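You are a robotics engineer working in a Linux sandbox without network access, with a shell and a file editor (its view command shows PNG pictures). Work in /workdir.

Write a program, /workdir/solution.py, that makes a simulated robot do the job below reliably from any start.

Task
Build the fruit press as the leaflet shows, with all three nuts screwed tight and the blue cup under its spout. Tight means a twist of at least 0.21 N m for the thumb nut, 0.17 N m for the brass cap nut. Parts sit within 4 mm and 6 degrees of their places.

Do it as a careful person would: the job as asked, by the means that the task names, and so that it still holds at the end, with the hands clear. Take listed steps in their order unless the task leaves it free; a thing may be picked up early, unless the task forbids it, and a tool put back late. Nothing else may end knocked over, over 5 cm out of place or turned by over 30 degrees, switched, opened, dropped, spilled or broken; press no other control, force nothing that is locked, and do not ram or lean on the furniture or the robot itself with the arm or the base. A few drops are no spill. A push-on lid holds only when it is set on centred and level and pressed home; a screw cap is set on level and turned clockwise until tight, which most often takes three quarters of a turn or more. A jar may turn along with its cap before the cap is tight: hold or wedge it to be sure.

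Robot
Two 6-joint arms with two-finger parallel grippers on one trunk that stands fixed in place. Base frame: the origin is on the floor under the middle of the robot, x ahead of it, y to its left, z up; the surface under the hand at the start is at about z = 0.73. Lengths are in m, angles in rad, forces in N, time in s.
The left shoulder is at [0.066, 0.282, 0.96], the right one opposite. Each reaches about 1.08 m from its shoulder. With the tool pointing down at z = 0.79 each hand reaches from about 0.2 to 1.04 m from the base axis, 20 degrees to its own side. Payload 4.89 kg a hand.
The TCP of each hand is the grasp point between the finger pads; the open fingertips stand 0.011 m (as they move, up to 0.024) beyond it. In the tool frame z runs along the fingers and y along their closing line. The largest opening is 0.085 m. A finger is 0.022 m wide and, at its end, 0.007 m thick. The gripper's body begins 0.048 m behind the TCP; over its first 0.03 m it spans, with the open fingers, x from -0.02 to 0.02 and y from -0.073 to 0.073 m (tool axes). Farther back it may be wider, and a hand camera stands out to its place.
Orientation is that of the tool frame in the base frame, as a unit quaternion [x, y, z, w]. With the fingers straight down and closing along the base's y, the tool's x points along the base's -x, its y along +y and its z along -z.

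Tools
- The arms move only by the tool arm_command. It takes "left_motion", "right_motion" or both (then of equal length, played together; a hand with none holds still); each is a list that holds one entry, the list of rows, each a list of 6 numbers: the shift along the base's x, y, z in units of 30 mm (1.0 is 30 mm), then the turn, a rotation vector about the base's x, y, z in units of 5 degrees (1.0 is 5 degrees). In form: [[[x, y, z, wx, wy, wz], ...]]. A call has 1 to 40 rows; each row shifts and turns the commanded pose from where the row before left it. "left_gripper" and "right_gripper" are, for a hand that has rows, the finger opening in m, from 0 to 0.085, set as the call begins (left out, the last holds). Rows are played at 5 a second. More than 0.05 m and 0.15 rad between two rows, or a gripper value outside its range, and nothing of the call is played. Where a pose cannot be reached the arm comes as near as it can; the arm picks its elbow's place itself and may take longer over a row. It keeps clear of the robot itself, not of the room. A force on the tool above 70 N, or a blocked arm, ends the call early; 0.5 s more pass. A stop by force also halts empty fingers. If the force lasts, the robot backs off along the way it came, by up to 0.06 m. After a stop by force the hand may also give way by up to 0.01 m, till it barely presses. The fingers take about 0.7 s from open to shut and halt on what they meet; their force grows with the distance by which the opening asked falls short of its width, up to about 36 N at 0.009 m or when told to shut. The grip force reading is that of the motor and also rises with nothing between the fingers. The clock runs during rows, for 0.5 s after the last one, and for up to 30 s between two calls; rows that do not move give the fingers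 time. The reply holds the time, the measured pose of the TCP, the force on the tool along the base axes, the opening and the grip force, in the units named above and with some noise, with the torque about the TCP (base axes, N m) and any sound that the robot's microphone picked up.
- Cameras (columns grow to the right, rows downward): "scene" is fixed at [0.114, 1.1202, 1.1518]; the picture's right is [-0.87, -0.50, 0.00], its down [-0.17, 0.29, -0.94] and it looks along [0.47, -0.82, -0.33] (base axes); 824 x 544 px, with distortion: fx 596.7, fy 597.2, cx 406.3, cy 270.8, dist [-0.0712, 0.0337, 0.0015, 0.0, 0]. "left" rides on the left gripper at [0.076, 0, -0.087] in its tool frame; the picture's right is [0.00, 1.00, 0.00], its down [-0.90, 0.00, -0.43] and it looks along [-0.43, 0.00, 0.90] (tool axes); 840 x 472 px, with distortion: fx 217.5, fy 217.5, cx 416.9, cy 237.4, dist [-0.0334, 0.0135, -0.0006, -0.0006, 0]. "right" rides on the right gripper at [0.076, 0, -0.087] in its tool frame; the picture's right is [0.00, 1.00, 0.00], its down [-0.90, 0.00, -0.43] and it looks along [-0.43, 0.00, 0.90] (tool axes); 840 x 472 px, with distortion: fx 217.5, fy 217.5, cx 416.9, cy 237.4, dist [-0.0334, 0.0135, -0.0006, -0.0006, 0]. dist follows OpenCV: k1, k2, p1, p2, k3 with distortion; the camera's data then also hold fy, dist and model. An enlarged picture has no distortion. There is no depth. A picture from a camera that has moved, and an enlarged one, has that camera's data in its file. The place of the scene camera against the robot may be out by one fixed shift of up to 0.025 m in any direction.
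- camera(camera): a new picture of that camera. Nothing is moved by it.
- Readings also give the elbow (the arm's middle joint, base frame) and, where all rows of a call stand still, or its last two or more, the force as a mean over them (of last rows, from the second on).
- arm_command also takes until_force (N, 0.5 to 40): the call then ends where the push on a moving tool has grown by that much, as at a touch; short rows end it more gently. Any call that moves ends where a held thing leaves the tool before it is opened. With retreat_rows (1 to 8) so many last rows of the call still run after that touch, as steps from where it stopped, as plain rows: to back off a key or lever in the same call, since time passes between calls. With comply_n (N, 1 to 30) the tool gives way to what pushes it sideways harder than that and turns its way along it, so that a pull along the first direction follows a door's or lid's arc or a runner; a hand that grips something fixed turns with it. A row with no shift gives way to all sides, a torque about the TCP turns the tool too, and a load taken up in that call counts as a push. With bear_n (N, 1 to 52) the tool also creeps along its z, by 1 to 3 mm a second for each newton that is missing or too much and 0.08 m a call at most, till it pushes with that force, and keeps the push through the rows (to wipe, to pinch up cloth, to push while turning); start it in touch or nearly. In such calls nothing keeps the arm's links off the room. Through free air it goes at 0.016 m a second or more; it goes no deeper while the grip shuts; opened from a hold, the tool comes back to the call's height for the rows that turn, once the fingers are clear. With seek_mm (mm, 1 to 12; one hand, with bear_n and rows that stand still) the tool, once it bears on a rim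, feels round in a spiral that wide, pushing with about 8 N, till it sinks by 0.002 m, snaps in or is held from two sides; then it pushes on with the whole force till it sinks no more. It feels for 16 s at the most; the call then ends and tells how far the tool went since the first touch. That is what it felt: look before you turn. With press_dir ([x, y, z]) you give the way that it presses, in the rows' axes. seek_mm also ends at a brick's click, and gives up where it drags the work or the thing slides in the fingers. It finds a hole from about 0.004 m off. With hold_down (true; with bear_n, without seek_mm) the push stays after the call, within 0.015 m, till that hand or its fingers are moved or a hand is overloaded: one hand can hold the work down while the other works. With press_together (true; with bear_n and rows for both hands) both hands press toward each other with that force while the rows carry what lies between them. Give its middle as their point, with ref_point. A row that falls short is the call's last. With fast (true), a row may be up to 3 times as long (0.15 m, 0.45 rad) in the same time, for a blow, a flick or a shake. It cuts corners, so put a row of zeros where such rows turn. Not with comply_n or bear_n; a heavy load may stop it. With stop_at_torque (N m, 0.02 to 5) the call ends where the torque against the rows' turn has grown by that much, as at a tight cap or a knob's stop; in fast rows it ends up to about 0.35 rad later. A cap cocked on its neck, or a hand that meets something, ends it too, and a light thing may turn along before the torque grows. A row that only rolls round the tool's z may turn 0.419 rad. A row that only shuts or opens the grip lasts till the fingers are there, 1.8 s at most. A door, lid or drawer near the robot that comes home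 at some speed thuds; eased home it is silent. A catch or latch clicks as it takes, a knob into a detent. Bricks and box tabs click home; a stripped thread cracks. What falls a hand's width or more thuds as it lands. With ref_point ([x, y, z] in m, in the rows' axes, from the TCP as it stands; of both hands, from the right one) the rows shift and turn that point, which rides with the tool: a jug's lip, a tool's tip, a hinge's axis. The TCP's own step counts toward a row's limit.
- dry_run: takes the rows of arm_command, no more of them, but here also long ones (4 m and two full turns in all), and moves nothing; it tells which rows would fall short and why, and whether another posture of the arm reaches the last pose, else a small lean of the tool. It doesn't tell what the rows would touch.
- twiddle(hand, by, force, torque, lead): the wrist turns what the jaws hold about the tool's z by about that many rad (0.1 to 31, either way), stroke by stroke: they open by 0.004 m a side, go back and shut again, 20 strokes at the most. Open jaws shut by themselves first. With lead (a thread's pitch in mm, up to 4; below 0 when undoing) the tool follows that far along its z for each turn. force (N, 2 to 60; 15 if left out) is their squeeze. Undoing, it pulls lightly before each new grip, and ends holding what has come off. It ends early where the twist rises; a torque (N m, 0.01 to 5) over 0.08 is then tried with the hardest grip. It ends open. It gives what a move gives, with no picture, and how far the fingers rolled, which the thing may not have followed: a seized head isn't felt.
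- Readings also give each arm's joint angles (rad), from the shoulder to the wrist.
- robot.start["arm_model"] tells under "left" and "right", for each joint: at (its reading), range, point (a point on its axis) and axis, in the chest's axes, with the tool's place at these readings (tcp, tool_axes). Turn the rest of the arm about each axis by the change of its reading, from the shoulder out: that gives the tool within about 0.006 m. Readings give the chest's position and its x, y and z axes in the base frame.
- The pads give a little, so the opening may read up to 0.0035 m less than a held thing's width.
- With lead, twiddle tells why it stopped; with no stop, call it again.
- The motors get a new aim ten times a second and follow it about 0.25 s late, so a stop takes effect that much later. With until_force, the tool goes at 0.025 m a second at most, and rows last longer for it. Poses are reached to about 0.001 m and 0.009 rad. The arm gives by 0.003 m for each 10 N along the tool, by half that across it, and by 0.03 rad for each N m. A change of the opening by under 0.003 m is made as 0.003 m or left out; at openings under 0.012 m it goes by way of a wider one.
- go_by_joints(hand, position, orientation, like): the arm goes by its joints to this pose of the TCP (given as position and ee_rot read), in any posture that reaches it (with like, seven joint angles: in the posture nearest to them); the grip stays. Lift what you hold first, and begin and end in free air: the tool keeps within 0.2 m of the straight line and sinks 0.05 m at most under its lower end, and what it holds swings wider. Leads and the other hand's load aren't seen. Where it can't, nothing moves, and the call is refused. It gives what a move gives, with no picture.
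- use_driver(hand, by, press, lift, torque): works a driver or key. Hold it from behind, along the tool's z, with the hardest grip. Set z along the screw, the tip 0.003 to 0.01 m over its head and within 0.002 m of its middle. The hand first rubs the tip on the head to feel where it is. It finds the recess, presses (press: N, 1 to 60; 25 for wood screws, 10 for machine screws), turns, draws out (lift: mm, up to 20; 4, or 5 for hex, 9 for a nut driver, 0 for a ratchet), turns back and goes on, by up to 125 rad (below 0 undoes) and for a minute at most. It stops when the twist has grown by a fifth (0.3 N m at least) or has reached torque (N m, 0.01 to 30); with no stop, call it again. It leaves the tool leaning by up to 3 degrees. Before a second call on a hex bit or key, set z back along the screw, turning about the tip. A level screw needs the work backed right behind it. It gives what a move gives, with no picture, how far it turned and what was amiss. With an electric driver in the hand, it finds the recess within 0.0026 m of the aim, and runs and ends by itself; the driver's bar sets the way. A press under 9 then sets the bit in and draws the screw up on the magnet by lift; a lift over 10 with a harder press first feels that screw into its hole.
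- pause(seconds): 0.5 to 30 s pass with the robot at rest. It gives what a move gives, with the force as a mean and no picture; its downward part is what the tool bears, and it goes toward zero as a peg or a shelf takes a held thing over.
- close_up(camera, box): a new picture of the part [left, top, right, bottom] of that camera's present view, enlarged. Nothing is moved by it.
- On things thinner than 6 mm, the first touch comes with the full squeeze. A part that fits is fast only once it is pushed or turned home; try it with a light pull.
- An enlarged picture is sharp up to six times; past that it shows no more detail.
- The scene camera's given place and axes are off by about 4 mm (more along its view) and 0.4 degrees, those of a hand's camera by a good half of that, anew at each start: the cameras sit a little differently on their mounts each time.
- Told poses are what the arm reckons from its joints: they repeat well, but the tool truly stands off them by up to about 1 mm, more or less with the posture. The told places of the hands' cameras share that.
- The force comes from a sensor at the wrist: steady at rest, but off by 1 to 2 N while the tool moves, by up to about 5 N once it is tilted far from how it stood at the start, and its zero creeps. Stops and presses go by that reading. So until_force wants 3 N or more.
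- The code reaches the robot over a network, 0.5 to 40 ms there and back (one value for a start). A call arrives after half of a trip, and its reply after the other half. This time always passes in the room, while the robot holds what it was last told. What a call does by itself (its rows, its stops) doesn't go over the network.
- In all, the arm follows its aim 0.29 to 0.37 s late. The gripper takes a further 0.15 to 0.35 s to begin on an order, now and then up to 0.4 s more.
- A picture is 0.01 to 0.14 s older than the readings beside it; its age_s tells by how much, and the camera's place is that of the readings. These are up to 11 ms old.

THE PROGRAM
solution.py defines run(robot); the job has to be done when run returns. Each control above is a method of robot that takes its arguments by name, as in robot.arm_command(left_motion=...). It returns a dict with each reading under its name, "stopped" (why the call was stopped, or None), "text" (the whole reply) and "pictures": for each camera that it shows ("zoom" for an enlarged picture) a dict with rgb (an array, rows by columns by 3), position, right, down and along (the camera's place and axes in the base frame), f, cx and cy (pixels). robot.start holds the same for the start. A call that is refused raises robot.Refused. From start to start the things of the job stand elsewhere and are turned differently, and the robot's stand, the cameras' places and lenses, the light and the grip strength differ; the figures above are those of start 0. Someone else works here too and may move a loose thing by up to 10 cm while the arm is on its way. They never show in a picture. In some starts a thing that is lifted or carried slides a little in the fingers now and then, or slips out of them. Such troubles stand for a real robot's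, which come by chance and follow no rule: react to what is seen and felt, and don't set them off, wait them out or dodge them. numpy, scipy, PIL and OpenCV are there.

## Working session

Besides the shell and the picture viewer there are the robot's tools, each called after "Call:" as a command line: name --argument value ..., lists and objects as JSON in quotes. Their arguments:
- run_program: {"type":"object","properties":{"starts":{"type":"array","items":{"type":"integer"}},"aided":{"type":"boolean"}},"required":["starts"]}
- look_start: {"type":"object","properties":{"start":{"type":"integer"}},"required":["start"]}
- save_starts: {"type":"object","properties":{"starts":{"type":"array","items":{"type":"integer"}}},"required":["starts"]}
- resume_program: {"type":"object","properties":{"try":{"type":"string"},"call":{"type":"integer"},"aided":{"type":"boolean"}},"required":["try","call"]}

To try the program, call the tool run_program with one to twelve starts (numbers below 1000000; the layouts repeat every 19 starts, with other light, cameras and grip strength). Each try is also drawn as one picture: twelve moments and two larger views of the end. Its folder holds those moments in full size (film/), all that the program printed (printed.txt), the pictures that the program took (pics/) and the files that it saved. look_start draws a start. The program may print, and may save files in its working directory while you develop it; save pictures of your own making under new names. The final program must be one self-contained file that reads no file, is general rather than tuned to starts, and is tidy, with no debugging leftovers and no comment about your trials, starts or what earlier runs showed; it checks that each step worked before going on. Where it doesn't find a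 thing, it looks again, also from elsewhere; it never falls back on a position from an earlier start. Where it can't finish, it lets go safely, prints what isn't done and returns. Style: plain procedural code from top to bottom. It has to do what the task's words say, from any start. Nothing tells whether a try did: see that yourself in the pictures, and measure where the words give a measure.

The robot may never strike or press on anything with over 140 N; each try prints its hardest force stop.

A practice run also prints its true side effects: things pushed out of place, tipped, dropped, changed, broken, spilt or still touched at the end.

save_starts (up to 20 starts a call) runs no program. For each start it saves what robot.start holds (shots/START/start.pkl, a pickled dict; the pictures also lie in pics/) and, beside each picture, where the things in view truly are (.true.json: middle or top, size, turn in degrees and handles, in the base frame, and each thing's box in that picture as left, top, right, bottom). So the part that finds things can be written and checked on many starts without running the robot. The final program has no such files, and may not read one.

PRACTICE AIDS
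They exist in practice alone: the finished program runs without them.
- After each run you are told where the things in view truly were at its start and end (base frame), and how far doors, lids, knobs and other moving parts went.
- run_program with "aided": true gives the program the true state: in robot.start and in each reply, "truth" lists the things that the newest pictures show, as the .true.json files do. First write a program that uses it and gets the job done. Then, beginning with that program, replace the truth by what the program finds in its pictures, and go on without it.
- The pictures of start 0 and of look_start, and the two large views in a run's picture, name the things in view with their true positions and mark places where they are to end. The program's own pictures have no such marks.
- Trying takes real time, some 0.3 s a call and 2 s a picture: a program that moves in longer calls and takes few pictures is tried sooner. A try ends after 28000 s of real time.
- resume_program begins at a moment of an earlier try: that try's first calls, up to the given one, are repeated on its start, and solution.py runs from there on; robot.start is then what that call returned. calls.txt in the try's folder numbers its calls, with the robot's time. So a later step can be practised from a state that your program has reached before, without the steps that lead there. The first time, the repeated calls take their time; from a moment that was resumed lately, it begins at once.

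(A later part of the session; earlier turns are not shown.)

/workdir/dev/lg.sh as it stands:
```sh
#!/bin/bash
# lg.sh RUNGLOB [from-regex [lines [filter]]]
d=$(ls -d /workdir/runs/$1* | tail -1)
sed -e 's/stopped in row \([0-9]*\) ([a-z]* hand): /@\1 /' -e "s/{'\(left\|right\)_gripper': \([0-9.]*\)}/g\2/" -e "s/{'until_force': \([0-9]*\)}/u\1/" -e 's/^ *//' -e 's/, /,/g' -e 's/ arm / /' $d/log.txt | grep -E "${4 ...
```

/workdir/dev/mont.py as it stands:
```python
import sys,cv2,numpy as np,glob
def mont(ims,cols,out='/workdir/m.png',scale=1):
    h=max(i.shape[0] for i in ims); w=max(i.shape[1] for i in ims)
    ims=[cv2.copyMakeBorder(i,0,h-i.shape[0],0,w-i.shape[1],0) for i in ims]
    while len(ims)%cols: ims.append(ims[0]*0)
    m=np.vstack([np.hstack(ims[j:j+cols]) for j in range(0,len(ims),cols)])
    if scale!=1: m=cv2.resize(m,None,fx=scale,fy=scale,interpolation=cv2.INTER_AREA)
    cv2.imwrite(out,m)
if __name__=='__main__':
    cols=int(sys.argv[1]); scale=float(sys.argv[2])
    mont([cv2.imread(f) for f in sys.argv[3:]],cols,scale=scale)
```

```bash
cd /workdir; for s in 63 71 69; do echo "=== $s"; W=200 dev/lg.sh 044_start$s "STEP 13" 75; done
```

```text
=== 63
STEP 13 after call 307 real 585
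== hoop left call 307 rolls -0.13 -0.85
#308 521s l n=20  [0.5324,0.5453,0.8519] F [0.8,0.2,1.0] w 0.0215 0.0 
#309 522s l n=2 g0.026 [0.5324,0.5453,0.8519] F [0.7,0.1,1.4] w 0.0257 0.0 
#311 524s l n=7  [0.5514,0.4777,0.8013] F [0.5,0.1,1.3] w 0.0257 0.0 
measured hoop [0.1 0.2 0.0 | 0.3 -0.2 -0.0] 0.55 z 5.01
levelled [0.1 0.2 -0.1 | 0.0 0.0 -0.0] 0.54
#313 526s l n=2  [0.5507,0.4778,0.7842] F [0.4,-0.2,1.8] w 0.0257 0.0 
#314 528s l n=6 u4 [0.5512,0.4789,0.7687] F [0.5,0.6,1.3] w 0.0257 0.1 
at grip [-0.2 0.7 -0.3 | -0.6 0.8 -0.3]
#315 529s l n=2 g0.0 [0.5511,0.4789,0.7687] F [0.0,0.5,1.3] w 0.0168 42.5 
#316 531s l n=5  [0.5516,0.4783,0.7989] F [0.1,0.4,-1.2] w 0.0168 42.9 
#317 536s l n=21  [0.6574,0.233,0.9569] F [0.9,0.6,0.5] w 0.0168 42.9 
hold [-0.6 0.7 0.1 | -0.6 -0.7 -0.0] 0.73 0.73 0.73
support stand [-0.2 0.0 0.0 | 0.0 0.0 0.0] 0.66
#321 538s l n=2  [0.6589,0.2309,0.9433] F [0.2,0.9,0.0] w 0.0168 42.6 
#322 539s l n=2  [0.6593,0.2312,0.9357] F [0.4,0.3,0.0] w 0.0168 42.8 
#323 541s l n=12 u4 [0.6591,0.2317,0.9244] F [1.2,1.7,-0.1] w 0.0168 43.1 @7 TOUCH
down [0.5 0.5 10.0 | 0.8 0.6 -0.2]
#324 542s l n=2 g0.026 [0.659,0.2314,0.9244] F [0.7,0.2,0.8] w 0.0261 0.0 
#325 544s l n=5  [0.6594,0.2312,0.9569] F [0.3,0.2,0.4] w 0.0261 0.0 
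#327 546s l n=7  [0.7147,0.2729,1.0068] F [0.3,0.0,1.2] w 0.0261 0.0 
measured hoop [-5.7 -1.4 -2.0 | -9.3 -6.2 -0.0] 0.23 z 149.01
SETBACK the hoop is not where it should be call 328
#329 549s l n=12  [0.6595,0.2023,1.0297] F [0.7,0.5,1.0] w 0.0261 0.0 
#330 551s l n=2 g0.085 [0.6595,0.2022,1.0297] F [0.7,0.6,0.8] w 0.085 0.0 
#332 553s l n=7  [0.63,0.292,1.0297] F [0.5,0.0,1.0] w 0.085 0.1 
#334 556s l n=10  [0.6302,0.112,1.0299] F [0.2,0.4,0.7] w 0.085 0.1 
#336 582s l n=7  [0.6605,0.2073,1.0466] F [0.2,0.1,1.0] w 0.085 0.0 
#338 584s l n=7  [0.6307,0.2971,1.0464] F [0.3,-0.2,0.7] w 0.085 0.1 
#340 586s l n=10  [0.6305,0.1172,1.0467] F [0.3,1.1,0.9] w 0.085 0.0 
identified hoop 0.50 t5 0.32 t176 0.14 t164
found again hoop [615.21 206.76 888.73] 4.62
== hoop left call 341 rolls -0.07 -0.72
#342 609s l n=2 g0.026 [0.6305,0.1172,1.0467] F [0.6,1.1,0.9] w 0.0257 0.1 
#343 611s l n=8  [0.6214,0.2285,1.0033] F [0.6,0.7,0.8] w 0.0257 0.0 
#345 613s l n=7  [0.6031,0.1608,0.959] F [0.2,0.5,0.8] w 0.0257 0.1 
measured hoop [-0.2 0.1 0.2 | -0.0 0.0 0.0] 0.71 z 158.92
#347 615s l n=2  [0.6025,0.1601,0.9472] F [0.5,0.7,0.5] w 0.0257 0.0 
#348 617s l n=6 u4 [0.6021,0.1593,0.9314] F [0.4,0.2,0.9] w 0.0257 0.2 
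at grip [-0.2 0.5 -0.7 | 0.2 0.9 -0.4]
#349 618s l n=2 g0.0 [0.6021,0.1592,0.9315] F [0.7,0.2,0.9] w 0.0172 43.1 
#350 620s l n=5  [0.6021,0.1592,0.9619] F [0.3,0.3,-1.7] w 0.0172 42.8 
#351 623s l n=11  [0.5726,0.1697,0.9619] F [2.1,-0.9,0.5] w 0.0172 42.5 
hold [1.2 -2.0 -0.3 | -8.2 -5.3 0.0] 0.25 0.7 0.7
support stand [-0.4 0.0 0.0 | 0.0 0.0 -0.0] 0.64
#355 625s l n=3  [0.5739,0.1671,0.9488] F [1.0,-0.8,2.1] w 0.0168 42.3 
#356 626s l n=2  [0.5736,0.1667,0.9413] F [0.1,0.7,5.0] w 0.0168 42.3 
#357 628s l n=12 u4 [0.5741,0.1667,0.9269] F [0.4,0.1,3.8] w 0.0 34.8 @6 the held thing left the tool
SETBACK the hoop is not in the fingers any more call 357
#358 632s l n=14  [0.6605,0.201,1.0299] F [0.0,0.5,0.8] w 0.0 34.4 
#359 634s l n=2 g0.085 [0.6604,0.2009,1.0299] F [-0.4,0.2,0.7] w 0.085 0.1 
#361 636s l n=7  [0.6307,0.2911,1.0304] F [0.5,0.4,1.0] w 0.085 0.1 
#363 638s l n=10  [0.6301,0.1108,1.0296] F [-0.1,1.3,0.9] w 0.085 0.0 
#365 656s l n=13  [0.6593,0.4214,1.0306] F [0.3,0.1,0.8] w 0.085 0.0 
#367 658s l n=7  [0.6297,0.5112,1.0302] F [1.0,0.0,0.7] w 0.085 0.1 
#369 660s l n=10  [0.6294,0.3309,1.0297] F [-0.4,1.3,0.9] w 0.085 0.2 
#371 679s l n=16  [0.4005,0.6598,1.1404] F [0.2,0.0,0.6] w 0.085 0.0 
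#372 684s r n=24  [0.6598,-0.0201,1.0306] F [-0.2,-0.3,0.3] w 0.0605 0.0 
#373 686s r n=2 g0.085 [0.6598,-0.0201,1.0306] F [-0.3,0.0,0.3] w 0.085 0.1 
#375 688s r n=7  [0.6301,0.0708,1.0297] F [0.1,-0.3,0.4] w 0.085 0.0 
#377 691s r n=10  [0.6295,-0.1097,1.03] F [-0.3,0.4,-0.1] w 0.085 0.0 
#379 713s r n=22  [0.3993,-0.6606,1.1395] F [-0.2,0.2,0.1] w 0.085 0.0 
#380 718s l n=21  [0.4687,0.0903,1.03] F [0.3,0.6,1.8] w 0.085 0.0 
#382 720s l n=7  [0.438,0.1807,1.0297] F [0.3,0.3,0.7] w 0.085 0.1 
#384 722s l n=10  [0.4383,0.0007,1.0297] F [0.3,1.3,0.6] w 0.085 0.0 
#386 746s l n=13  [0.4682,0.3115,1.0298] F [0.7,0.2,1.0] w 0.085 0.0 
#388 748s l n=7  [0.4383,0.4007,1.0299] F [0.6,0.2,1.1] w 0.085 0.1 
#390 750s l n=10  [0.4387,0.2207,1.0302] F [0.2,1.2,1.2] w 0.085 0.1 
#392 770s l n=17  [0.8505,0.0907,1.0298] F [0.2,0.7,1.0] w 0.085 0.0 
#394 772s l n=7  [0.8205,0.1809,1.0301] F [0.4,0.2,0.9] w 0.085 0.1 
#396 774s l n=9  [0.785,0.0166,1.0294] F [0.4,0.3,0.7] w 0.085 0.0 
#398 785s l n=13  [0.8512,0.3114,1.0302] F [0.4,0.4,1.3] w 0.085 0.1 
#400 787s l n=7  [0.8211,0.4008,1.0295] F [0.3,0.1,1.3] w 0.085 0.0 
#402 790s l n=10  [0.8214,0.2211,1.0302] F [0.8,0.6,1.2] w 0.085 0.0 
#404 809s l n=22  [0.4004,0.6597,1.1392] F [0.5,0.6,0.7] w 0.085 0.0 
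=== 71
STEP 13 after call 307 real 593
== hoop left call 307 rolls 0.13 0.06
#308 515s l n=12  [0.3902,0.4887,0.8515] F [-0.1,-0.2,0.3] w 0.0215 0.0 
#309 516s l n=2 g0.026 [0.3901,0.4887,0.8516] F [-0.2,-0.4,0.3] w 0.0257 0.0 
#311 518s l n=7  [0.426,0.4283,0.8004] F [-0.2,-0.4,0.1] w 0.0257 0.1 
measured hoop [-0.1 -0.4 0.2 | 0.2 0.4 0.0] 0.56 z 5.16
levelled [0.1 -0.4 -0.1 | 0.0 0.0 0.0] 0.53
#313 520s l n=2  [0.4257,0.4277,0.7836] F [0.0,-0.2,0.4] w 0.0257 0.1 
#314 522s l n=6 u4 [0.4257,0.4278,0.7694] F [0.0,-0.7,-0.2] w 0.0257 0.1 
at grip [-0.1 0.2 0.4 | 0.1 -0.1 0.2]
#315 523s l n=2 g0.0 [0.4256,0.4278,0.7694] F [-0.4,-0.8,-0.3] w 0.0168 44.0 
#316 525s l n=5  [0.4259,0.4278,0.799] F [0.1,-0.6,-1.4] w 0.0168 43.7 
#317 528s l n=14  [0.4198,0.2416,0.9579] F [0.0,0.0,-1.6] w 0.0168 44.2 
hold [-1.2 -0.8 0.2 | -0.1 0.0 0.0] 0.72 0.72 0.72
support stand [-0.0 -0.2 0.0 | 0.0 0.0 -0.0] 0.63
#321 530s l n=2  [0.4209,0.2415,0.9444] F [-0.5,-0.6,-0.9] w 0.0168 43.6 
#322 532s l n=2  [0.421,0.2414,0.9364] F [-0.2,-0.6,-1.0] w 0.0168 43.5 
#323 533s l n=11 u4 [0.4212,0.242,0.9259] F [-0.1,-0.6,-1.1] w 0.0168 44.4 @6 TOUCH
down [0.2 0.2 10.5 | 0.1 0.2 0.5]
#324 535s l n=2 g0.026 [0.4212,0.2419,0.9259] F [-0.4,-0.9,-0.1] w 0.0261 0.1 
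#325 536s l n=5  [0.421,0.2416,0.9581] F [-0.1,-0.4,-0.6] w 0.0261 0.1 
#327 538s l n=7  [0.4256,0.3108,1.0088] F [-0.2,-0.7,0.0] w 0.0261 0.1 
measured hoop [-5.5 3.4 4.0 | -1.9 -4.4 0.0] 0.71 z 155.01
misfit hoop 2.08
#329 542s l n=14  [0.4527,0.1648,0.9601] F [-0.3,-0.3,0.2] w 0.0261 0.0 
#330 543s l n=2  [0.4515,0.1648,0.9437] F [-0.3,-0.5,0.1] w 0.0261 0.2 
#331 545s l n=6 u4 [0.4523,0.1636,0.9284] F [0.0,-0.9,0.3] w 0.0261 0.1 
at grip [-0.1 -0.4 -0.0 | 0.1 -0.0 0.3]
#332 547s l n=2 g0.0 [0.4522,0.1637,0.9285] F [0.1,-0.9,0.2] w 0.0172 43.8 
#333 548s l n=2  [0.4523,0.1636,0.9302] F [0.2,-0.6,-1.2] w 0.0172 43.9 
#334 550s l n=6  [0.4584,0.1595,0.9296] F [-3.1,0.8,-1.6] w 0.0172 43.8 
#335 551s l n=8 u4 [0.4597,0.1591,0.9288] F [-0.5,-0.2,-0.4] w 0.0172 43.9 @3 TOUCH
down [-2.9 1.3 8.6 | -1.4 -3.2 0.2]
#336 552s l n=5 u10 [0.4629,0.1592,0.9248] F [2.7,1.1,5.5] w 0.0172 43.8 
#337 553s l n=5 u4 [0.4626,0.1591,0.9238] F [0.8,-0.4,-0.3] w 0.0172 44.5 @3 TOUCH
down [1.7 0.2 3.6 | 0.5 0.5 0.2]
#338 554s l n=2 g0.026 [0.4617,0.1585,0.9238] F [0.2,-0.5,-0.1] w 0.0265 0.1 
#339 556s l n=5  [0.4614,0.1584,0.9562] F [0.1,-0.1,-1.0] w 0.0265 0.1 
#341 558s l n=7  [0.403,0.197,1.0073] F [0.1,-0.5,-0.3] w 0.0265 0.0 
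measured hoop [0.9 5.0 2.9 | -2.0 2.3 0.0] 0.78 z 153.92
misfit hoop 1.56
#343 563s l n=18  [0.3907,0.1506,0.9586] F [0.0,-0.7,0.0] w 0.0265 0.1 
#344 564s l n=2  [0.39,0.1509,0.9413] F [0.0,-0.3,0.4] w 0.0265 0.1 
#345 566s l n=6 u4 [0.3897,0.1507,0.9266] F [-0.1,-0.3,0.2] w 0.0265 0.0 
at grip [-0.3 -0.1 0.9 | 0.2 0.3 0.1]
#346 567s l n=2 g0.0 [0.3897,0.1508,0.9267] F [-0.1,0.1,0.0] w 0.0172 43.2 
#347 568s l n=2  [0.3895,0.151,0.9273] F [0.1,-0.1,-1.3] w 0.0172 44.5 
#348 570s l n=5  [0.3894,0.1444,0.9279] F [1.0,2.7,-0.9] w 0.0172 43.8 
#349 571s l n=7 u4 [0.3885,0.1439,0.9264] F [1.4,0.2,0.0] w 0.0172 43.7 @3 TOUCH
down [2.3 1.1 5.3 | -1.0 1.5 0.2]
#350 573s l n=4 u10 [0.3867,0.1444,0.9243] F [-1.0,-1.4,0.9] w 0.0172 44.1 
#351 574s l n=5 u4 [0.3877,0.1444,0.9228] F [0.1,0.1,-0.8] w 0.0172 43.1 @3 TOUCH
down [0.4 -0.0 1.7 | 0.3 -0.7 0.2]
#352 575s l n=2 g0.026 [0.3867,0.1444,0.9228] F [0.2,0.0,-0.4] w 0.0265 0.3 
#353 576s l n=5  [0.3869,0.1444,0.9552] F [0.0,-0.3,-0.5] w 0.0265 0.1 
#355 579s l n=7  [0.4256,0.2034,1.0052] F [-0.5,-0.4,-0.4] w 0.0265 0.1 
measured hoop [0.3 4.8 1.0 | -1.3 -0.5 0.0] 0.78 z 152.01
misfit hoop 1.27
#357 581s l n=7  [0.4007,0.1439,0.9544] F [-0.4,-0.4,0.1] w 0.0265 0.1 
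#358 582s l n=2  [0.3996,0.1439,0.9373] F [-0.1,-0.7,0.0] w 0.0265 0.0 
#359 584s l n=6 u4 [0.4006,0.144,0.922] F [-0.4,-0.3,0.1] w 0.0265 0.1 
at grip [0.6 0.0 -0.1 | 0.7 -0.3 -0.2]
#360 586s l n=2 g0.0 [0.4006,0.144,0.9221] F [-0.5,-0.9,0.2] w 0.0172 44.2 
#361 586s l n=2  [0.4007,0.1441,0.9239] F [-0.5,-0.2,-1.5] w 0.0172 43.7 
#362 588s l n=5  [0.3998,0.1372,0.9239] F [0.0,3.2,-1.5] w 0.0172 43.8 
#363 589s l n=6 u4 [0.3997,0.1372,0.9222] F [1.2,1.6,-0.2] w 0.0172 43.6 @3 TOUCH
down [-0.3 0.9 2.1 | -0.2 -1.0 0.2]
#364 591s l n=3 u10 [0.4007,0.137,0.9225] F [1.5,1.6,-0.3] w 0.0172 43.7 
#365 592s l n=5 u4 [0.401,0.1373,0.9221] F [0.3,1.2,-0.1] w 0.0172 43.8 @2 TOUCH
down [0.4 -0.9 2.0 | -0.2 0.0 -0.3]
#366 593s l n=2 g0.026 [0.4001,0.1376,0.922] F [-0.3,0.7,0.0] w 0.0265 0.3 
#367 595s l n=5  [0.4006,0.137,0.9542] F [-0.1,-0.6,-0.9] w 0.0265 0.1 
#369 597s l n=7  [0.4227,0.2031,1.0045] F [-0.5,-1.0,-0.2] w 0.0265 0.0 
measured hoop [0.2 4.4 0.8 | -1.1 -0.9 -0.0] 0.74 z 151.82
misfit hoop 1.16
#371 599s l n=7  [0.3995,0.1433,0.9542] F [0.1,-0.6,0.2] w 0.0265 0.3 
=== 69
STEP 13 after call 307 real 575
== hoop left call 307 rolls -0.11 -0.87
#308 527s l n=22  [0.3968,0.5896,0.851] F [0.5,0.6,-0.8] w 0.0221 0.0 
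#309 528s l n=2 g0.026 [0.3968,0.5896,0.851] F [0.7,0.6,-0.9] w 0.0259 0.0 
#310 530s l n=5  [0.3977,0.5894,0.8511] F [0.4,1.0,-1.0] w 0.0259 0.0 
#312 532s l n=7  [0.4325,0.528,0.8008] F [0.6,1.3,-0.5] w 0.0259 0.0 
measured hoop [-0.2 0.3 0.2 | 0.0 -0.3 0.0] 0.57 z 5.16
levelled [-0.3 0.4 0.3 | 0.0 0.0 0.0] 0.56
#314 534s l n=2  [0.4328,0.528,0.7839] F [1.1,0.0,-0.2] w 0.0259 0.2 
#315 536s l n=6 u4 [0.432,0.5285,0.7688] F [0.6,0.6,-0.8] w 0.0259 0.0 
at grip [-0.1 -0.0 -0.1 | 0.1 0.0 0.3]
#316 537s l n=2 g0.0 [0.4319,0.5285,0.7689] F [0.4,0.8,-0.6] w 0.0166 25.7 
#317 539s l n=5  [0.4318,0.5287,0.7991] F [0.8,0.5,-1.7] w 0.0166 25.9 
#318 544s l n=23  [0.5355,0.2825,0.9568] F [-0.4,0.5,-1.8] w 0.0166 26.0 
hold [-0.5 0.1 0.1 | -0.1 -0.1 -0.0] 0.79 0.79 0.79
support stand [-0.4 -0.2 0.0 | 0.0 0.0 0.0] 0.68
#322 547s l n=2  [0.5355,0.2827,0.9442] F [0.1,1.0,-2.5] w 0.0166 26.4 
#323 548s l n=2  [0.5356,0.2827,0.9356] F [0.1,0.3,-2.2] w 0.0166 26.0 
#324 550s l n=12 u4 [0.5357,0.283,0.9249] F [0.8,1.4,-1.8] w 0.0166 25.6 @6 TOUCH
down [0.0 0.3 10.4 | 0.3 -0.5 0.2]
#325 551s l n=2 g0.026 [0.5357,0.2829,0.9258] F [0.4,0.8,-0.3] w 0.0259 0.1 
#326 553s l n=5  [0.5359,0.2829,0.9575] F [0.5,0.8,-1.0] w 0.0259 0.2 
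#328 555s l n=7  [0.5891,0.3277,1.0074] F [-0.5,0.5,-0.7] w 0.0259 0.2 
measured hoop [2.0 4.2 5.6 | -0.5 0.4 -0.0] 0.28 z 156.63
levelled [1.7 5.4 6.6 | 0.0 0.0 -0.0] 0.29
SETBACK the hoop is not where it should be call 329
#330 559s l n=12  [0.5404,0.2492,1.0298] F [0.8,0.7,-1.2] w 0.0259 0.1 
#331 561s l n=2 g0.085 [0.5404,0.2493,1.0298] F [1.0,0.6,-0.7] w 0.0848 0.0 
#333 563s l n=7  [0.51,0.3392,1.0299] F [0.9,0.2,0.3] w 0.0848 0.0 
#335 566s l n=10  [0.5099,0.1589,1.0297] F [1.0,0.7,-1.0] w 0.0848 0.0 
#337 592s l n=7  [0.5412,0.2541,1.0454] F [0.0,0.5,-0.3] w 0.0848 0.0 
#339 594s l n=7  [0.511,0.3437,1.0458] F [-0.1,0.9,0.2] w 0.0848 0.1 
#341 597s l n=10  [0.5114,0.1632,1.0456] F [0.3,1.0,-0.5] w 0.0848 0.1 
identified hoop 0.60 t5 0.34 t175 0.18 t12
found again hoop [496.05 253.13 888.15] 4.64
== hoop left call 342 rolls -0.13 -0.7
#343 622s l n=2 g0.026 [0.5114,0.1633,1.0456] F [0.2,1.0,-0.5] w 0.0262 0.0 
#344 625s l n=8  [0.5009,0.2753,1.0033] F [-0.4,-0.1,-0.9] w 0.0262 0.2 
#346 627s l n=7  [0.4827,0.208,0.9577] F [0.2,0.8,-0.1] w 0.0262 0.1 
measured hoop [0.0 -0.1 0.2 | -0.1 0.2 -0.0] 0.8 z 158.74
#348 628s l n=2  [0.4833,0.2063,0.9468] F [0.5,0.8,-0.5] w 0.0262 0.0 
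#349 630s l n=6 u4 [0.4826,0.205,0.9314] F [-0.1,0.6,-0.1] w 0.0262 0.0 
at grip [0.1 -0.3 -0.2 | 0.2 -0.3 0.2]
#350 632s l n=2 g0.0 [0.4826,0.2051,0.9314] F [-0.1,0.9,-0.4] w 0.0166 26.1 
#351 634s l n=5  [0.4826,0.2049,0.9612] F [-0.5,0.8,-2.4] w 0.0166 25.9 
#352 636s l n=10  [0.4548,0.2149,0.9612] F [1.5,0.4,-1.4] w 0.0163 25.5 
hold [4.7 -7.3 -3.6 | -12.3 -6.2 0.1] 0.2 0.22 0.75
support stand [0.1 0.0 0.0 | 0.0 0.0 0.0] 0.66
#356 639s l n=3  [0.4547,0.2125,0.9509] F [1.1,-0.2,1.7] w 0.0163 25.7 
#357 640s l n=2  [0.4533,0.2141,0.9419] F [0.2,0.2,-1.4] w 0.016 25.5 
#358 642s l n=12 u4 [0.4542,0.2139,0.9344] F [-0.2,1.0,-0.3] w 0.016 25.2 @5 TOUCH
down [0.1 0.7 13.6 | 0.3 -0.3 0.1]
#359 644s l n=6  [0.4539,0.2132,0.9631] F [-0.4,0.3,-2.1] w 0.016 26.1 
hold [-0.5 0.7 -1.6 | 2.4 2.8 0.4] 0.56 0.75 0.75
support stand [-0.3 0.3 0.0 | 0.0 0.0 -0.0] 0.69
#363 646s l n=2  [0.4523,0.215,0.9514] F [-1.0,0.4,-1.7] w 0.016 26.0 
#364 647s l n=2  [0.4521,0.2151,0.943] F [-0.3,0.8,-1.6] w 0.016 25.5 
#365 648s l n=12 u4 [0.4518,0.2153,0.9329] F [0.1,0.0,-1.9] w 0.016 25.3 @6 TOUCH
down [-0.2 0.5 11.1 | 0.3 -0.3 0.1]
#366 650s l n=2 g0.026 [0.4518,0.2153,0.933] F [0.1,0.4,-0.4] w 0.0262 0.1 
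#367 652s l n=5  [0.4518,0.2149,0.9652] F [-0.7,1.3,-0.9] w 0.0262 0.1 
#369 654s l n=7  [0.5057,0.2591,1.02] F [-0.3,1.1,-0.5] w 0.0262 0.0 
measured hoop [6.9 -4.6 4.8 | 3.9 5.1 0.0] 0.8 z 155.76
misfit hoop 2.63
#371 659s l n=18  [0.471,0.2829,0.9624] F [-0.2,1.4,-0.3] w 0.0262 0.1 
#372 660s l n=2  [0.4722,0.2818,0.9449] F [0.1,1.0,-0.4] w 0.0262 0.0 
#373 662s l n=6 u4 [0.4712,0.2822,0.9302] F [0.4,0.7,-0.7] w 0.0262 0.1 
at grip [0.1 -0.2 0.2 | 0.3 0.2 0.2]
#374 664s l n=2 g0.0 [0.4712,0.2822,0.9302] F [0.4,1.0,-0.6] w 0.0173 26.2 
#375 665s l n=2  [0.471,0.2823,0.9314] F [1.1,0.7,-2.8] w 0.0173 25.8 
#376 667s l n=7  [0.4635,0.288,0.9322] F [3.0,-0.3,-2.5] w 0.0173 25.8 
#377 668s l n=9 u4 [0.4628,0.2888,0.9306] F [0.4,0.6,0.4] w 0.0173 25.8 @3 TOUCH
down [3.7 -2.6 10.7 | 3.6 4.5 0.5]
#378 670s l n=6 u10 [0.4609,0.2901,0.9255] F [0.6,1.3,7.3] w 0.0173 25.7 
#379 671s l n=5 u4 [0.4612,0.2903,0.9218] F [0.6,-0.8,0.1] w 0.0173 25.4 @4 TOUCH
down [0.8 0.5 1.9 | -0.6 -1.3 0.5]
```

```bash
cd /workdir; for d in runs/037_* runs/044_*; do echo -n "$d: "; awk '/STEP 13/{f=1} /STEP 14/{f=0} f' $d/log.txt | grep -E "^ *(hold|down|misfit|measured hoop)" | sed -n '2,5p' | sed 's/^ *//' | tr '\n' ';' | cut -c1-230; echo; done; ls runs/044_start63/ov | sed -n '/^031[0-9]/p;/^032/p'
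```

```text
runs/037_start36: hold [-0.3 -1.3 0.4 | 0.0 -0.3 0.0] 0.78 0.78 0.78;down [-0.0 0.1 10.2 | -0.2 -0.0 -0.4];measured hoop [1.6 -5.0 6.2 | 3.6 -0.6 0.0] 0.8 z 157.22;misfit hoop 2.12;

runs/037_start38: hold [0.9 0.3 0.3 | 0.1 -0.7 -0.0] 0.75 0.75 0.75;down [-0.4 -0.1 9.8 | -0.3 0.8 -0.3];measured hoop [-2.8 -5.2 5.9 | 3.2 -3.4 -0.0] 0.66 z 156.89;misfit hoop 2.22;

runs/037_start40: hold [-0.2 0.3 -0.1 | 0.2 -0.0 -0.0] 0.75 0.75 0.75;down [0.3 -0.4 9.8 | -0.3 -0.3 0.5];measured hoop [-2.6 4.4 6.0 | -4.0 -2.9 -0.0] 0.79 z 157.05;misfit hoop 2.26;

runs/037_start42: hold [-1.2 0.5 0.6 | -0.6 -0.2 -0.0] 0.78 0.78 0.78;down [0.6 0.2 10.0 | 0.5 0.0 0.4];measured hoop [3.0 4.3 0.4 | -0.1 0.0 -0.0] 0.75 z 151.43;misfit hoop 1.33;

runs/037_start43: hold [-0.1 0.0 0.0 | -0.4 0.0 0.0] 0.75 0.75 0.75;down [0.3 0.1 11.0 | 0.1 0.1 0.1];measured hoop [-5.9 4.3 5.2 | -3.7 -5.6 0.0] 0.8 z 156.22;misfit hoop 2.48;

runs/037_start44: measured hoop [0.0 0.1 -0.0 | -0.1 -0.5 0.0] 0.67 z 4.99;measured hoop [-0.4 -0.7 2.6 | -2.0 0.1 0.0] 0.71 z 7.59;hold [0.4 -0.1 0.1 | -0.2 0.0 -0.0] 0.79 0.79 0.79;down [-0.4 -0.1 10.5 | -0.1 -0.1 0.2];

runs/037_start45: hold [-0.2 0.8 0.1 | 0.1 -0.8 -0.0] 0.74 0.74 0.74;down [0.3 -0.3 12.0 | -0.1 0.8 -0.1];measured hoop [-5.7 0.2 0.5 | -0.3 -0.4 -0.0] 0.74 z 151.53;misfit hoop 1.47;

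runs/037_start47: hold [0.2 -0.2 -0.1 | 0.3 -0.4 0.0] 0.75 0.75 0.75;down [0.4 0.2 9.9 | -0.5 0.4 -0.4];measured hoop [-5.8 -2.3 6.7 | 1.3 -4.4 -0.0] 0.76 z 157.68;misfit hoop 2.41;

runs/037_start49: hold [0.1 -0.0 0.4 | 0.2 -0.2 0.0] 0.71 0.71 0.71;down [0.2 -0.3 11.4 | -0.0 -0.1 -0.4];measured hoop [0.2 1.4 2.2 | -1.5 0.9 -0.0] 0.76 z 153.15;misfit hoop 0.8;

runs/037_start51: hold [-0.3 -0.4 -1.1 | 0.3 -0.0 -0.0] 0.76 0.76 0.76;down [0.4 0.1 10.9 | -0.4 -0.2 0.1];measured hoop [-5.5 1.8 1.5 | 0.2 0.2 -0.0] 0.62 z 152.48;misfit hoop 1.46;

runs/037_start56: hold [-0.5 0.8 0.4 | 0.3 0.1 0.0] 0.74 0.74 0.74;down [0.5 0.1 10.2 | 0.0 -0.2 0.4];measured hoop [2.1 5.4 6.6 | -3.8 0.9 -0.0] 0.75 z 157.63;misfit hoop 2.32;

runs/037_start58: 
runs/044_start57: hold [0.4 -0.2 0.8 | -0.3 -0.2 -0.0] 0.75 0.75 0.75;down [0.0 -0.4 11.3 | 0.1 -0.1 -0.3];measured hoop [-3.7 -4.7 7.3 | 4.1 -2.1 0.0] 0.71 z 158.33;misfit hoop 2.49;

runs/044_start59: hold [-0.1 0.3 -0.4 | -0.1 0.1 0.0] 0.76 0.76 0.76;down [0.1 0.0 10.3 | 0.1 0.0 -0.1];measured hoop [-5.1 2.4 6.4 | -1.7 -4.8 0.0] 0.76 z 157.38;misfit hoop 2.36;

runs/044_start60: hold [-0.2 -1.1 0.5 | -0.5 -0.2 -0.0] 0.73 0.73 0.73;down [0.5 -0.1 9.7 | 0.3 0.2 0.1];measured hoop [-5.5 0.1 4.7 | -1.7 -5.7 -0.0] 0.72 z 155.71;misfit hoop 2.21;

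runs/044_start62: hold [-1.1 0.3 -0.1 | -0.5 -0.0 0.0] 0.76 0.76 0.76;down [-0.3 0.6 11.5 | 0.1 0.2 -0.7];measured hoop [4.8 3.4 7.9 | -2.5 4.2 0.0] 0.75 z 158.86;misfit hoop 2.61;

runs/044_start63: hold [-0.6 0.7 0.1 | -0.6 -0.7 -0.0] 0.73 0.73 0.73;down [0.5 0.5 10.0 | 0.8 0.6 -0.2];measured hoop [-5.7 -1.4 -2.0 | -9.3 -6.2 -0.0] 0.23 z 149.01;measured hoop [-0.2 0.1 0.2 | -0.0 0.0 0.0] 0.71 z 158.92;

runs/044_start65: hold [0.0 -0.2 0.2 | 0.1 0.1 -0.0] 0.73 0.73 0.73;down [-0.3 -0.4 10.2 | -0.2 -0.3 0.1];measured hoop [-1.3 -4.5 7.6 | 4.3 -2.0 0.0] 0.68 z 158.58;misfit hoop 2.54;

runs/044_start66: hold [0.0 -0.2 0.2 | -0.0 -0.3 0.0] 0.75 0.75 0.75;down [0.6 0.3 10.7 | -0.1 -0.0 -0.1];measured hoop [-4.6 -2.2 6.9 | 1.4 -4.1 0.0] 0.73 z 157.93;misfit hoop 2.32;

runs/044_start68: hold [0.2 0.6 0.9 | 0.2 -0.5 0.0] 0.78 0.78 0.78;down [0.4 -0.4 11.2 | -0.1 0.2 0.1];measured hoop [-2.7 1.6 1.8 | -1.1 -2.7 0.0] 0.7 z 152.85;misfit hoop 1.02;

runs/044_start69: hold [-0.5 0.1 0.1 | -0.1 -0.1 -0.0] 0.79 0.79 0.79;down [0.0 0.3 10.4 | 0.3 -0.5 0.2];measured hoop [2.0 4.2 5.6 | -0.5 0.4 -0.0] 0.28 z 156.63;measured hoop [0.0 -0.1 0.2 | -0.1 0.2 -0.0] 0.8 z 158.74;

runs/044_start71: hold [-1.2 -0.8 0.2 | -0.1 0.0 0.0] 0.72 0.72 0.72;down [0.2 0.2 10.5 | 0.1 0.2 0.5];measured hoop [-5.5 3.4 4.0 | -1.9 -4.4 0.0] 0.71 z 155.01;misfit hoop 2.08;

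runs/044_start73: 
runs/044_start77: hold [-1.3 0.6 0.1 | -0.2 -0.5 0.0] 0.78 0.78 0.27;down [0.4 0.6 10.2 | 0.1 0.1 0.2];measured hoop [4.3 4.1 3.1 | -1.9 2.4 0.0] 0.75 z 154.11;misfit hoop 1.8;

0312_mhoop_0.jpg
0312_mhoop_1.jpg
0318_holdhoop_0.jpg
0320_sethoop_0.jpg
0320_sethoop_1.jpg
0328_mhoop_0.jpg
0328_mhoop_1.jpg
```

```bash
cd /workdir; cat dev/mem.txt | head -60; head -c 1500 dev/p_hoop4.py; echo; head -c 1200 dev/p_hoop3.py; python dev/mont.py 2 0.9 runs/044_start63/ov/0320_sethoop_1.jpg runs/044_start63/ov/0328_mhoop_0.jpg runs/044_start63/ov/0328_mhoop_1.jpg runs/044_start69/ov/0329_mhoop_1.jpg
```

```text
14:21:42 Mem: 3984 242 3839 13 54 3742 1 0.00 0.00 0.00 2/127 4865
14:22:12 Mem: 3984 242 3839 13 54 3742 1 0.00 0.00 0.00 1/127 4874
14:22:42 Mem: 3984 695 3227 13 281 3288 9 0.40 0.08 0.03 6/147 4917
14:23:12 Mem: 3984 680 3235 13 288 3303 11 0.68 0.20 0.07 2/152 4933
14:23:42 Mem: 3984 932 2966 13 306 3052 17 1.06 0.35 0.12 1/167 4967
14:24:12 Mem: 3984 1045 2827 13 333 2939 17 1.01 0.40 0.15 10/166 4975
14:24:42 Mem: 3984 1097 2773 13 335 2887 17 2.41 0.81 0.29 9/166 4982
14:25:12 Mem: 3984 1145 2688 13 372 2839 17 3.30 1.18 0.43 4/166 4989
14:25:42 Mem: 3984 1075 2730 13 401 2909 17 2.54 1.19 0.46 3/168 4998
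14:26:12 Mem: 3984 1073 2720 13 413 2911 17 1.73 1.12 0.46 2/169 5006
14:26:42 Mem: 3984 1027 2741 13 440 2957 17 1.26 1.06 0.46 3/170 5014
14:27:12 Mem: 3984 1069 2681 13 457 2915 17 1.08 1.03 0.47 2/170 5021
14:27:42 Mem: 3984 1097 2634 13 477 2887 17 0.94 0.99 0.47 2/170 5028
14:28:12 Mem: 3984 1090 2635 13 483 2894 17 1.08 1.03 0.50 1/170 5035
14:28:42 Mem: 3984 1002 2702 13 505 2982 15 0.99 1.01 0.51 3/162 5042
14:29:12 Mem: 3984 831 2853 13 525 3153 13 1.06 1.02 0.53 2/160 5073
14:29:42 Mem: 3984 767 2925 13 517 3217 11 0.78 0.96 0.53 3/155 5092
14:30:12 Mem: 3984 801 2888 13 520 3183 11 0.61 0.90 0.52 2/155 5099
14:30:42 Mem: 3984 768 2905 13 536 3216 11 0.58 0.86 0.52 3/154 5106
14:31:12 Mem: 3984 779 2922 13 509 3205 11 0.84 0.89 0.54 3/154 5114
14:31:42 Mem: 3984 777 2925 13 508 3207 11 1.32 1.00 0.59 3/153 5121
14:32:12 Mem: 3984 772 2922 13 515 3212 11 1.19 1.00 0.60 2/154 5129
14:32:42 Mem: 3984 809 2870 13 531 3175 11 1.06 0.98 0.61 3/154 5136
14:33:12 Mem: 3984 863 2827 13 520 3121 11 0.85 0.94 0.61 5/154 5143
14:33:42 Mem: 3984 760 2918 13 532 3223 11 1.03 0.96 0.63 1/155 5151
14:34:12 Mem: 3984 788 2877 13 546 3195 11 1.11 0.98 0.65 2/155 5158
14:34:42 Mem: 3984 797 2852 13 562 3187 11 1.09 1.00 0.66 3/155 5165
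14:35:12 Mem: 3984 791 2863 13 556 3192 11 0.85 0.95 0.66 2/155 5172
14:35:43 Mem: 3984 813 2832 13 567 3171 11 1.08 1.00 0.68 2/155 5179
14:36:13 Mem: 3984 695 2933 13 583 3288 10 0.96 0.98 0.69 2/150 5186
14:36:43 Mem: 3984 702 2913 13 597 3282 9 0.83 0.95 0.69 3/150 5206
14:37:13 Mem: 3984 684 2978 13 550 3300 9 0.87 0.94 0.69 1/150 5213
14:37:43 Mem: 3984 680 2977 13 555 3304 9 0.81 0.92 0.69 1/150 5220
14:38:13 Mem: 3984 693 2955 13 563 3290 9 0.75 0.89 0.69 3/150 5227
14:38:43 Mem: 3984 685 2953 13 575 3299 9 0.70 0.87 0.69 1/150 5234
14:39:13 Mem: 3984 765 2922 13 525 3219 9 0.62 0.84 0.68 2/150 5241
14:39:43 Mem: 3984 626 3050 13 536 3358 8 0.79 0.85 0.69 2/146 5248
14:40:13 Mem: 3984 505 3161 13 546 3479 6 0.54 0.79 0.68 2/141 5267
14:40:43 Mem: 3984 480 3182 13 550 3504 5 0.32 0.71 0.65 2/140 5286
14:41:13 Mem: 3984 482 3336 13 394 3502 5 0.20 0.64 0.63 2/140 5293
14:41:43 Mem: 3984 517 3307 13 388 3467 5 0.12 0.58 0.61 2/138 5300
14:42:13 Mem: 3984 519 3299 13 394 3464 5 0.07 0.52 0.59 1/137 5307
14:42:43 Mem: 3984 492 3324 13 396 3492 5 0.04 0.47 0.57 1/137 5314
14:43:13 Mem: 3984 510 3354 13 348 3474 5 0.02 0.42 0.55 2/137 5321
14:43:43 Mem: 3984 483 3425 13 304 3501 5 0.01 0.38 0.53 1/136 5328
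14:44:13 Mem: 3984 502 3401 13 309 3482 5 0.01 0.34 0.51 2/136 5335
14:44:43 Mem: 3984 512 3388 13 312 3472 5 0.00 0.31 0.50 1/137 5343
14:45:13 Mem: 3984 387 3545 13 280 3597 4 0.06 0.29 0.48 2/133 5350
14:45:43 Mem: 3984 384 3554 13 273 3599 3 0.04 0.26 0.47 2/133 5370
14:46:13 Mem: 3984 385 3553 13 273 3598 3 0.02 0.24 0.45 1/132 5377
14:46:43 Mem: 3984 385 3553 13 273 3598 3 0.01 0.21 0.43 1/132 5384
14:47:13 Mem: 3984 397 3538 13 276 3587 3 0.01 0.19 0.42 2/132 5391
14:47:43 Mem: 3984 378 3632 13 195 3606 3 0.00 0.17 0.41 2/132 5398
14:48:13 Mem: 3984 369 3650 13 177 3615 3 0.00 0.15 0.39 2/132 5405
14:48:43 Mem: 3984 370 3649 13 177 3614 3 0.00 0.14 0.38 2/132 5412
14:49:13 Mem: 3984 370 3649 13 177 3614 3 0.00 0.12 0.36 2/132 5419
14:49:43 Mem: 3984 370 3649 13 177 3614 3 0.00 0.11 0.35 2/131 5426
14:50:13 Mem: 3984 354 3682 13 143 3630 3 0.00 0.10 0.34 1/131 5433
14:50:43 Mem: 3984 349 3692 13 133 3635 3 0.00 0.09 0.33 1/130 5440
14:51:13 Mem: 3984 346 3698 13 127 3638 3 0.00 0.08 0.31 2/130 5447
st = leaflet_steps()[13]
places = [st[2] @ t for t in turns(10)]; goals = [WORLD['floor'] @ p for p in places]
todo = list(range(-48, 49, 4)) + [180, 90, -90]
for _try in range(5):
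  try:
    tidy_up()
    hand, name, source, grip, k = choose(['hoop'], goals, 0.017)
    pick(hand, name, source, grip); rise(hand, 0.03, 0.008)
    note('source yaw', np.degrees(yaw_of(source)))
    stud = apply(WORLD['stand'], np.array([POST_X, 0, STUD_TOP]) / 1000)
    yaw = yaw_of(goals[k])
    def pose(r, h, b=0): return frame(stud, yaw) @ at(r * np.sin(np.radians(b)), -r * np.cos(np.radians(b)), h)
    carry(hand, pose(50, 12))
    glide(hand, pose(50, -8) @ inv(HELD[hand][1]), 0.004)
    while todo:
        b = todo[0]; hold = HELD[hand][1]
        glide(hand, pose(50, -8, b) @ inv(hold), 0.006)
        s = glide(hand, pose(59, -8, b) @ inv(hold), 0.0005, until_force=3)
        P = apply(inv(tool(hand) @ hold), stud) * 1000
        note('probe', b, 'r', norm(P[:2]), 'bearing', np.degrees(np.arctan2(-P[0], P[1])), bool(s), READINGS['left_wrist_force'])
        todo.pop(0)
    glide(hand, pose(45, -8, -90) @ inv(hold), 0.004); rise(hand, 0.02)
    measure_hold(hand)
    break
  except Setback as e:
    note('SETBACK', e)

st = leaflet_steps()[13]
places = [st[2] @ t for t in turns(10)]; goals = [WORLD['floor'] @ p for p in places]
todo = [(0, 0, 0), (24, 0, 0), (0, 0, 0), (-24, 0, 0), (24, 1, 0), (-24, -1, 0), (12, 0, 1), (-12, 0, -1), (0, 0, 0)]
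for _try in range(4):
  try:
    tidy_up()
    hand, name, source, grip, k = choose(['hoop'], goals, 0.017)
    pick(hand, name, source, grip); rise(hand, 0.03, 0.008)
    while todo:
        sweep, dx, dy = todo[0]
        carry(hand, shifted(WORLD['floor'] @ places[k] @ at(degrees=-sweep / 2), dz=0.042)); sight_support(hand, 'floor', places[k])
        T = shifted(WORLD['floor'] @ places[k], dx / 1000, dy / 1000); hold = HELD[hand][1]
        glide(hand, T @ at(z=24, degrees=-sweep / 2) @ inv(hold)); glide(hand, T @ at(z=15, degrees=-sweep / 2) @ inv(hold), 0.004)
        poses = [AIM[hand]] + [T @ at(z=15 - 8 * s, degrees=sweep * (s - 0.5)) @ inv(hold) for s in np.linspace(0, 1, 17)[1:]]
        rows = sum((rows_between(a, b, 0.01) for a, b in zip(poses, poses[1:])), [])
        s = play(hand, rows + [STILL] * 2, until_force=5)
        note('sweep', sweep, dx, dy, 'h', (tool(hand) @ hold - T)[2, 3] * 1000, bool(s), READINGS['left_wrist_force'])
        i
```

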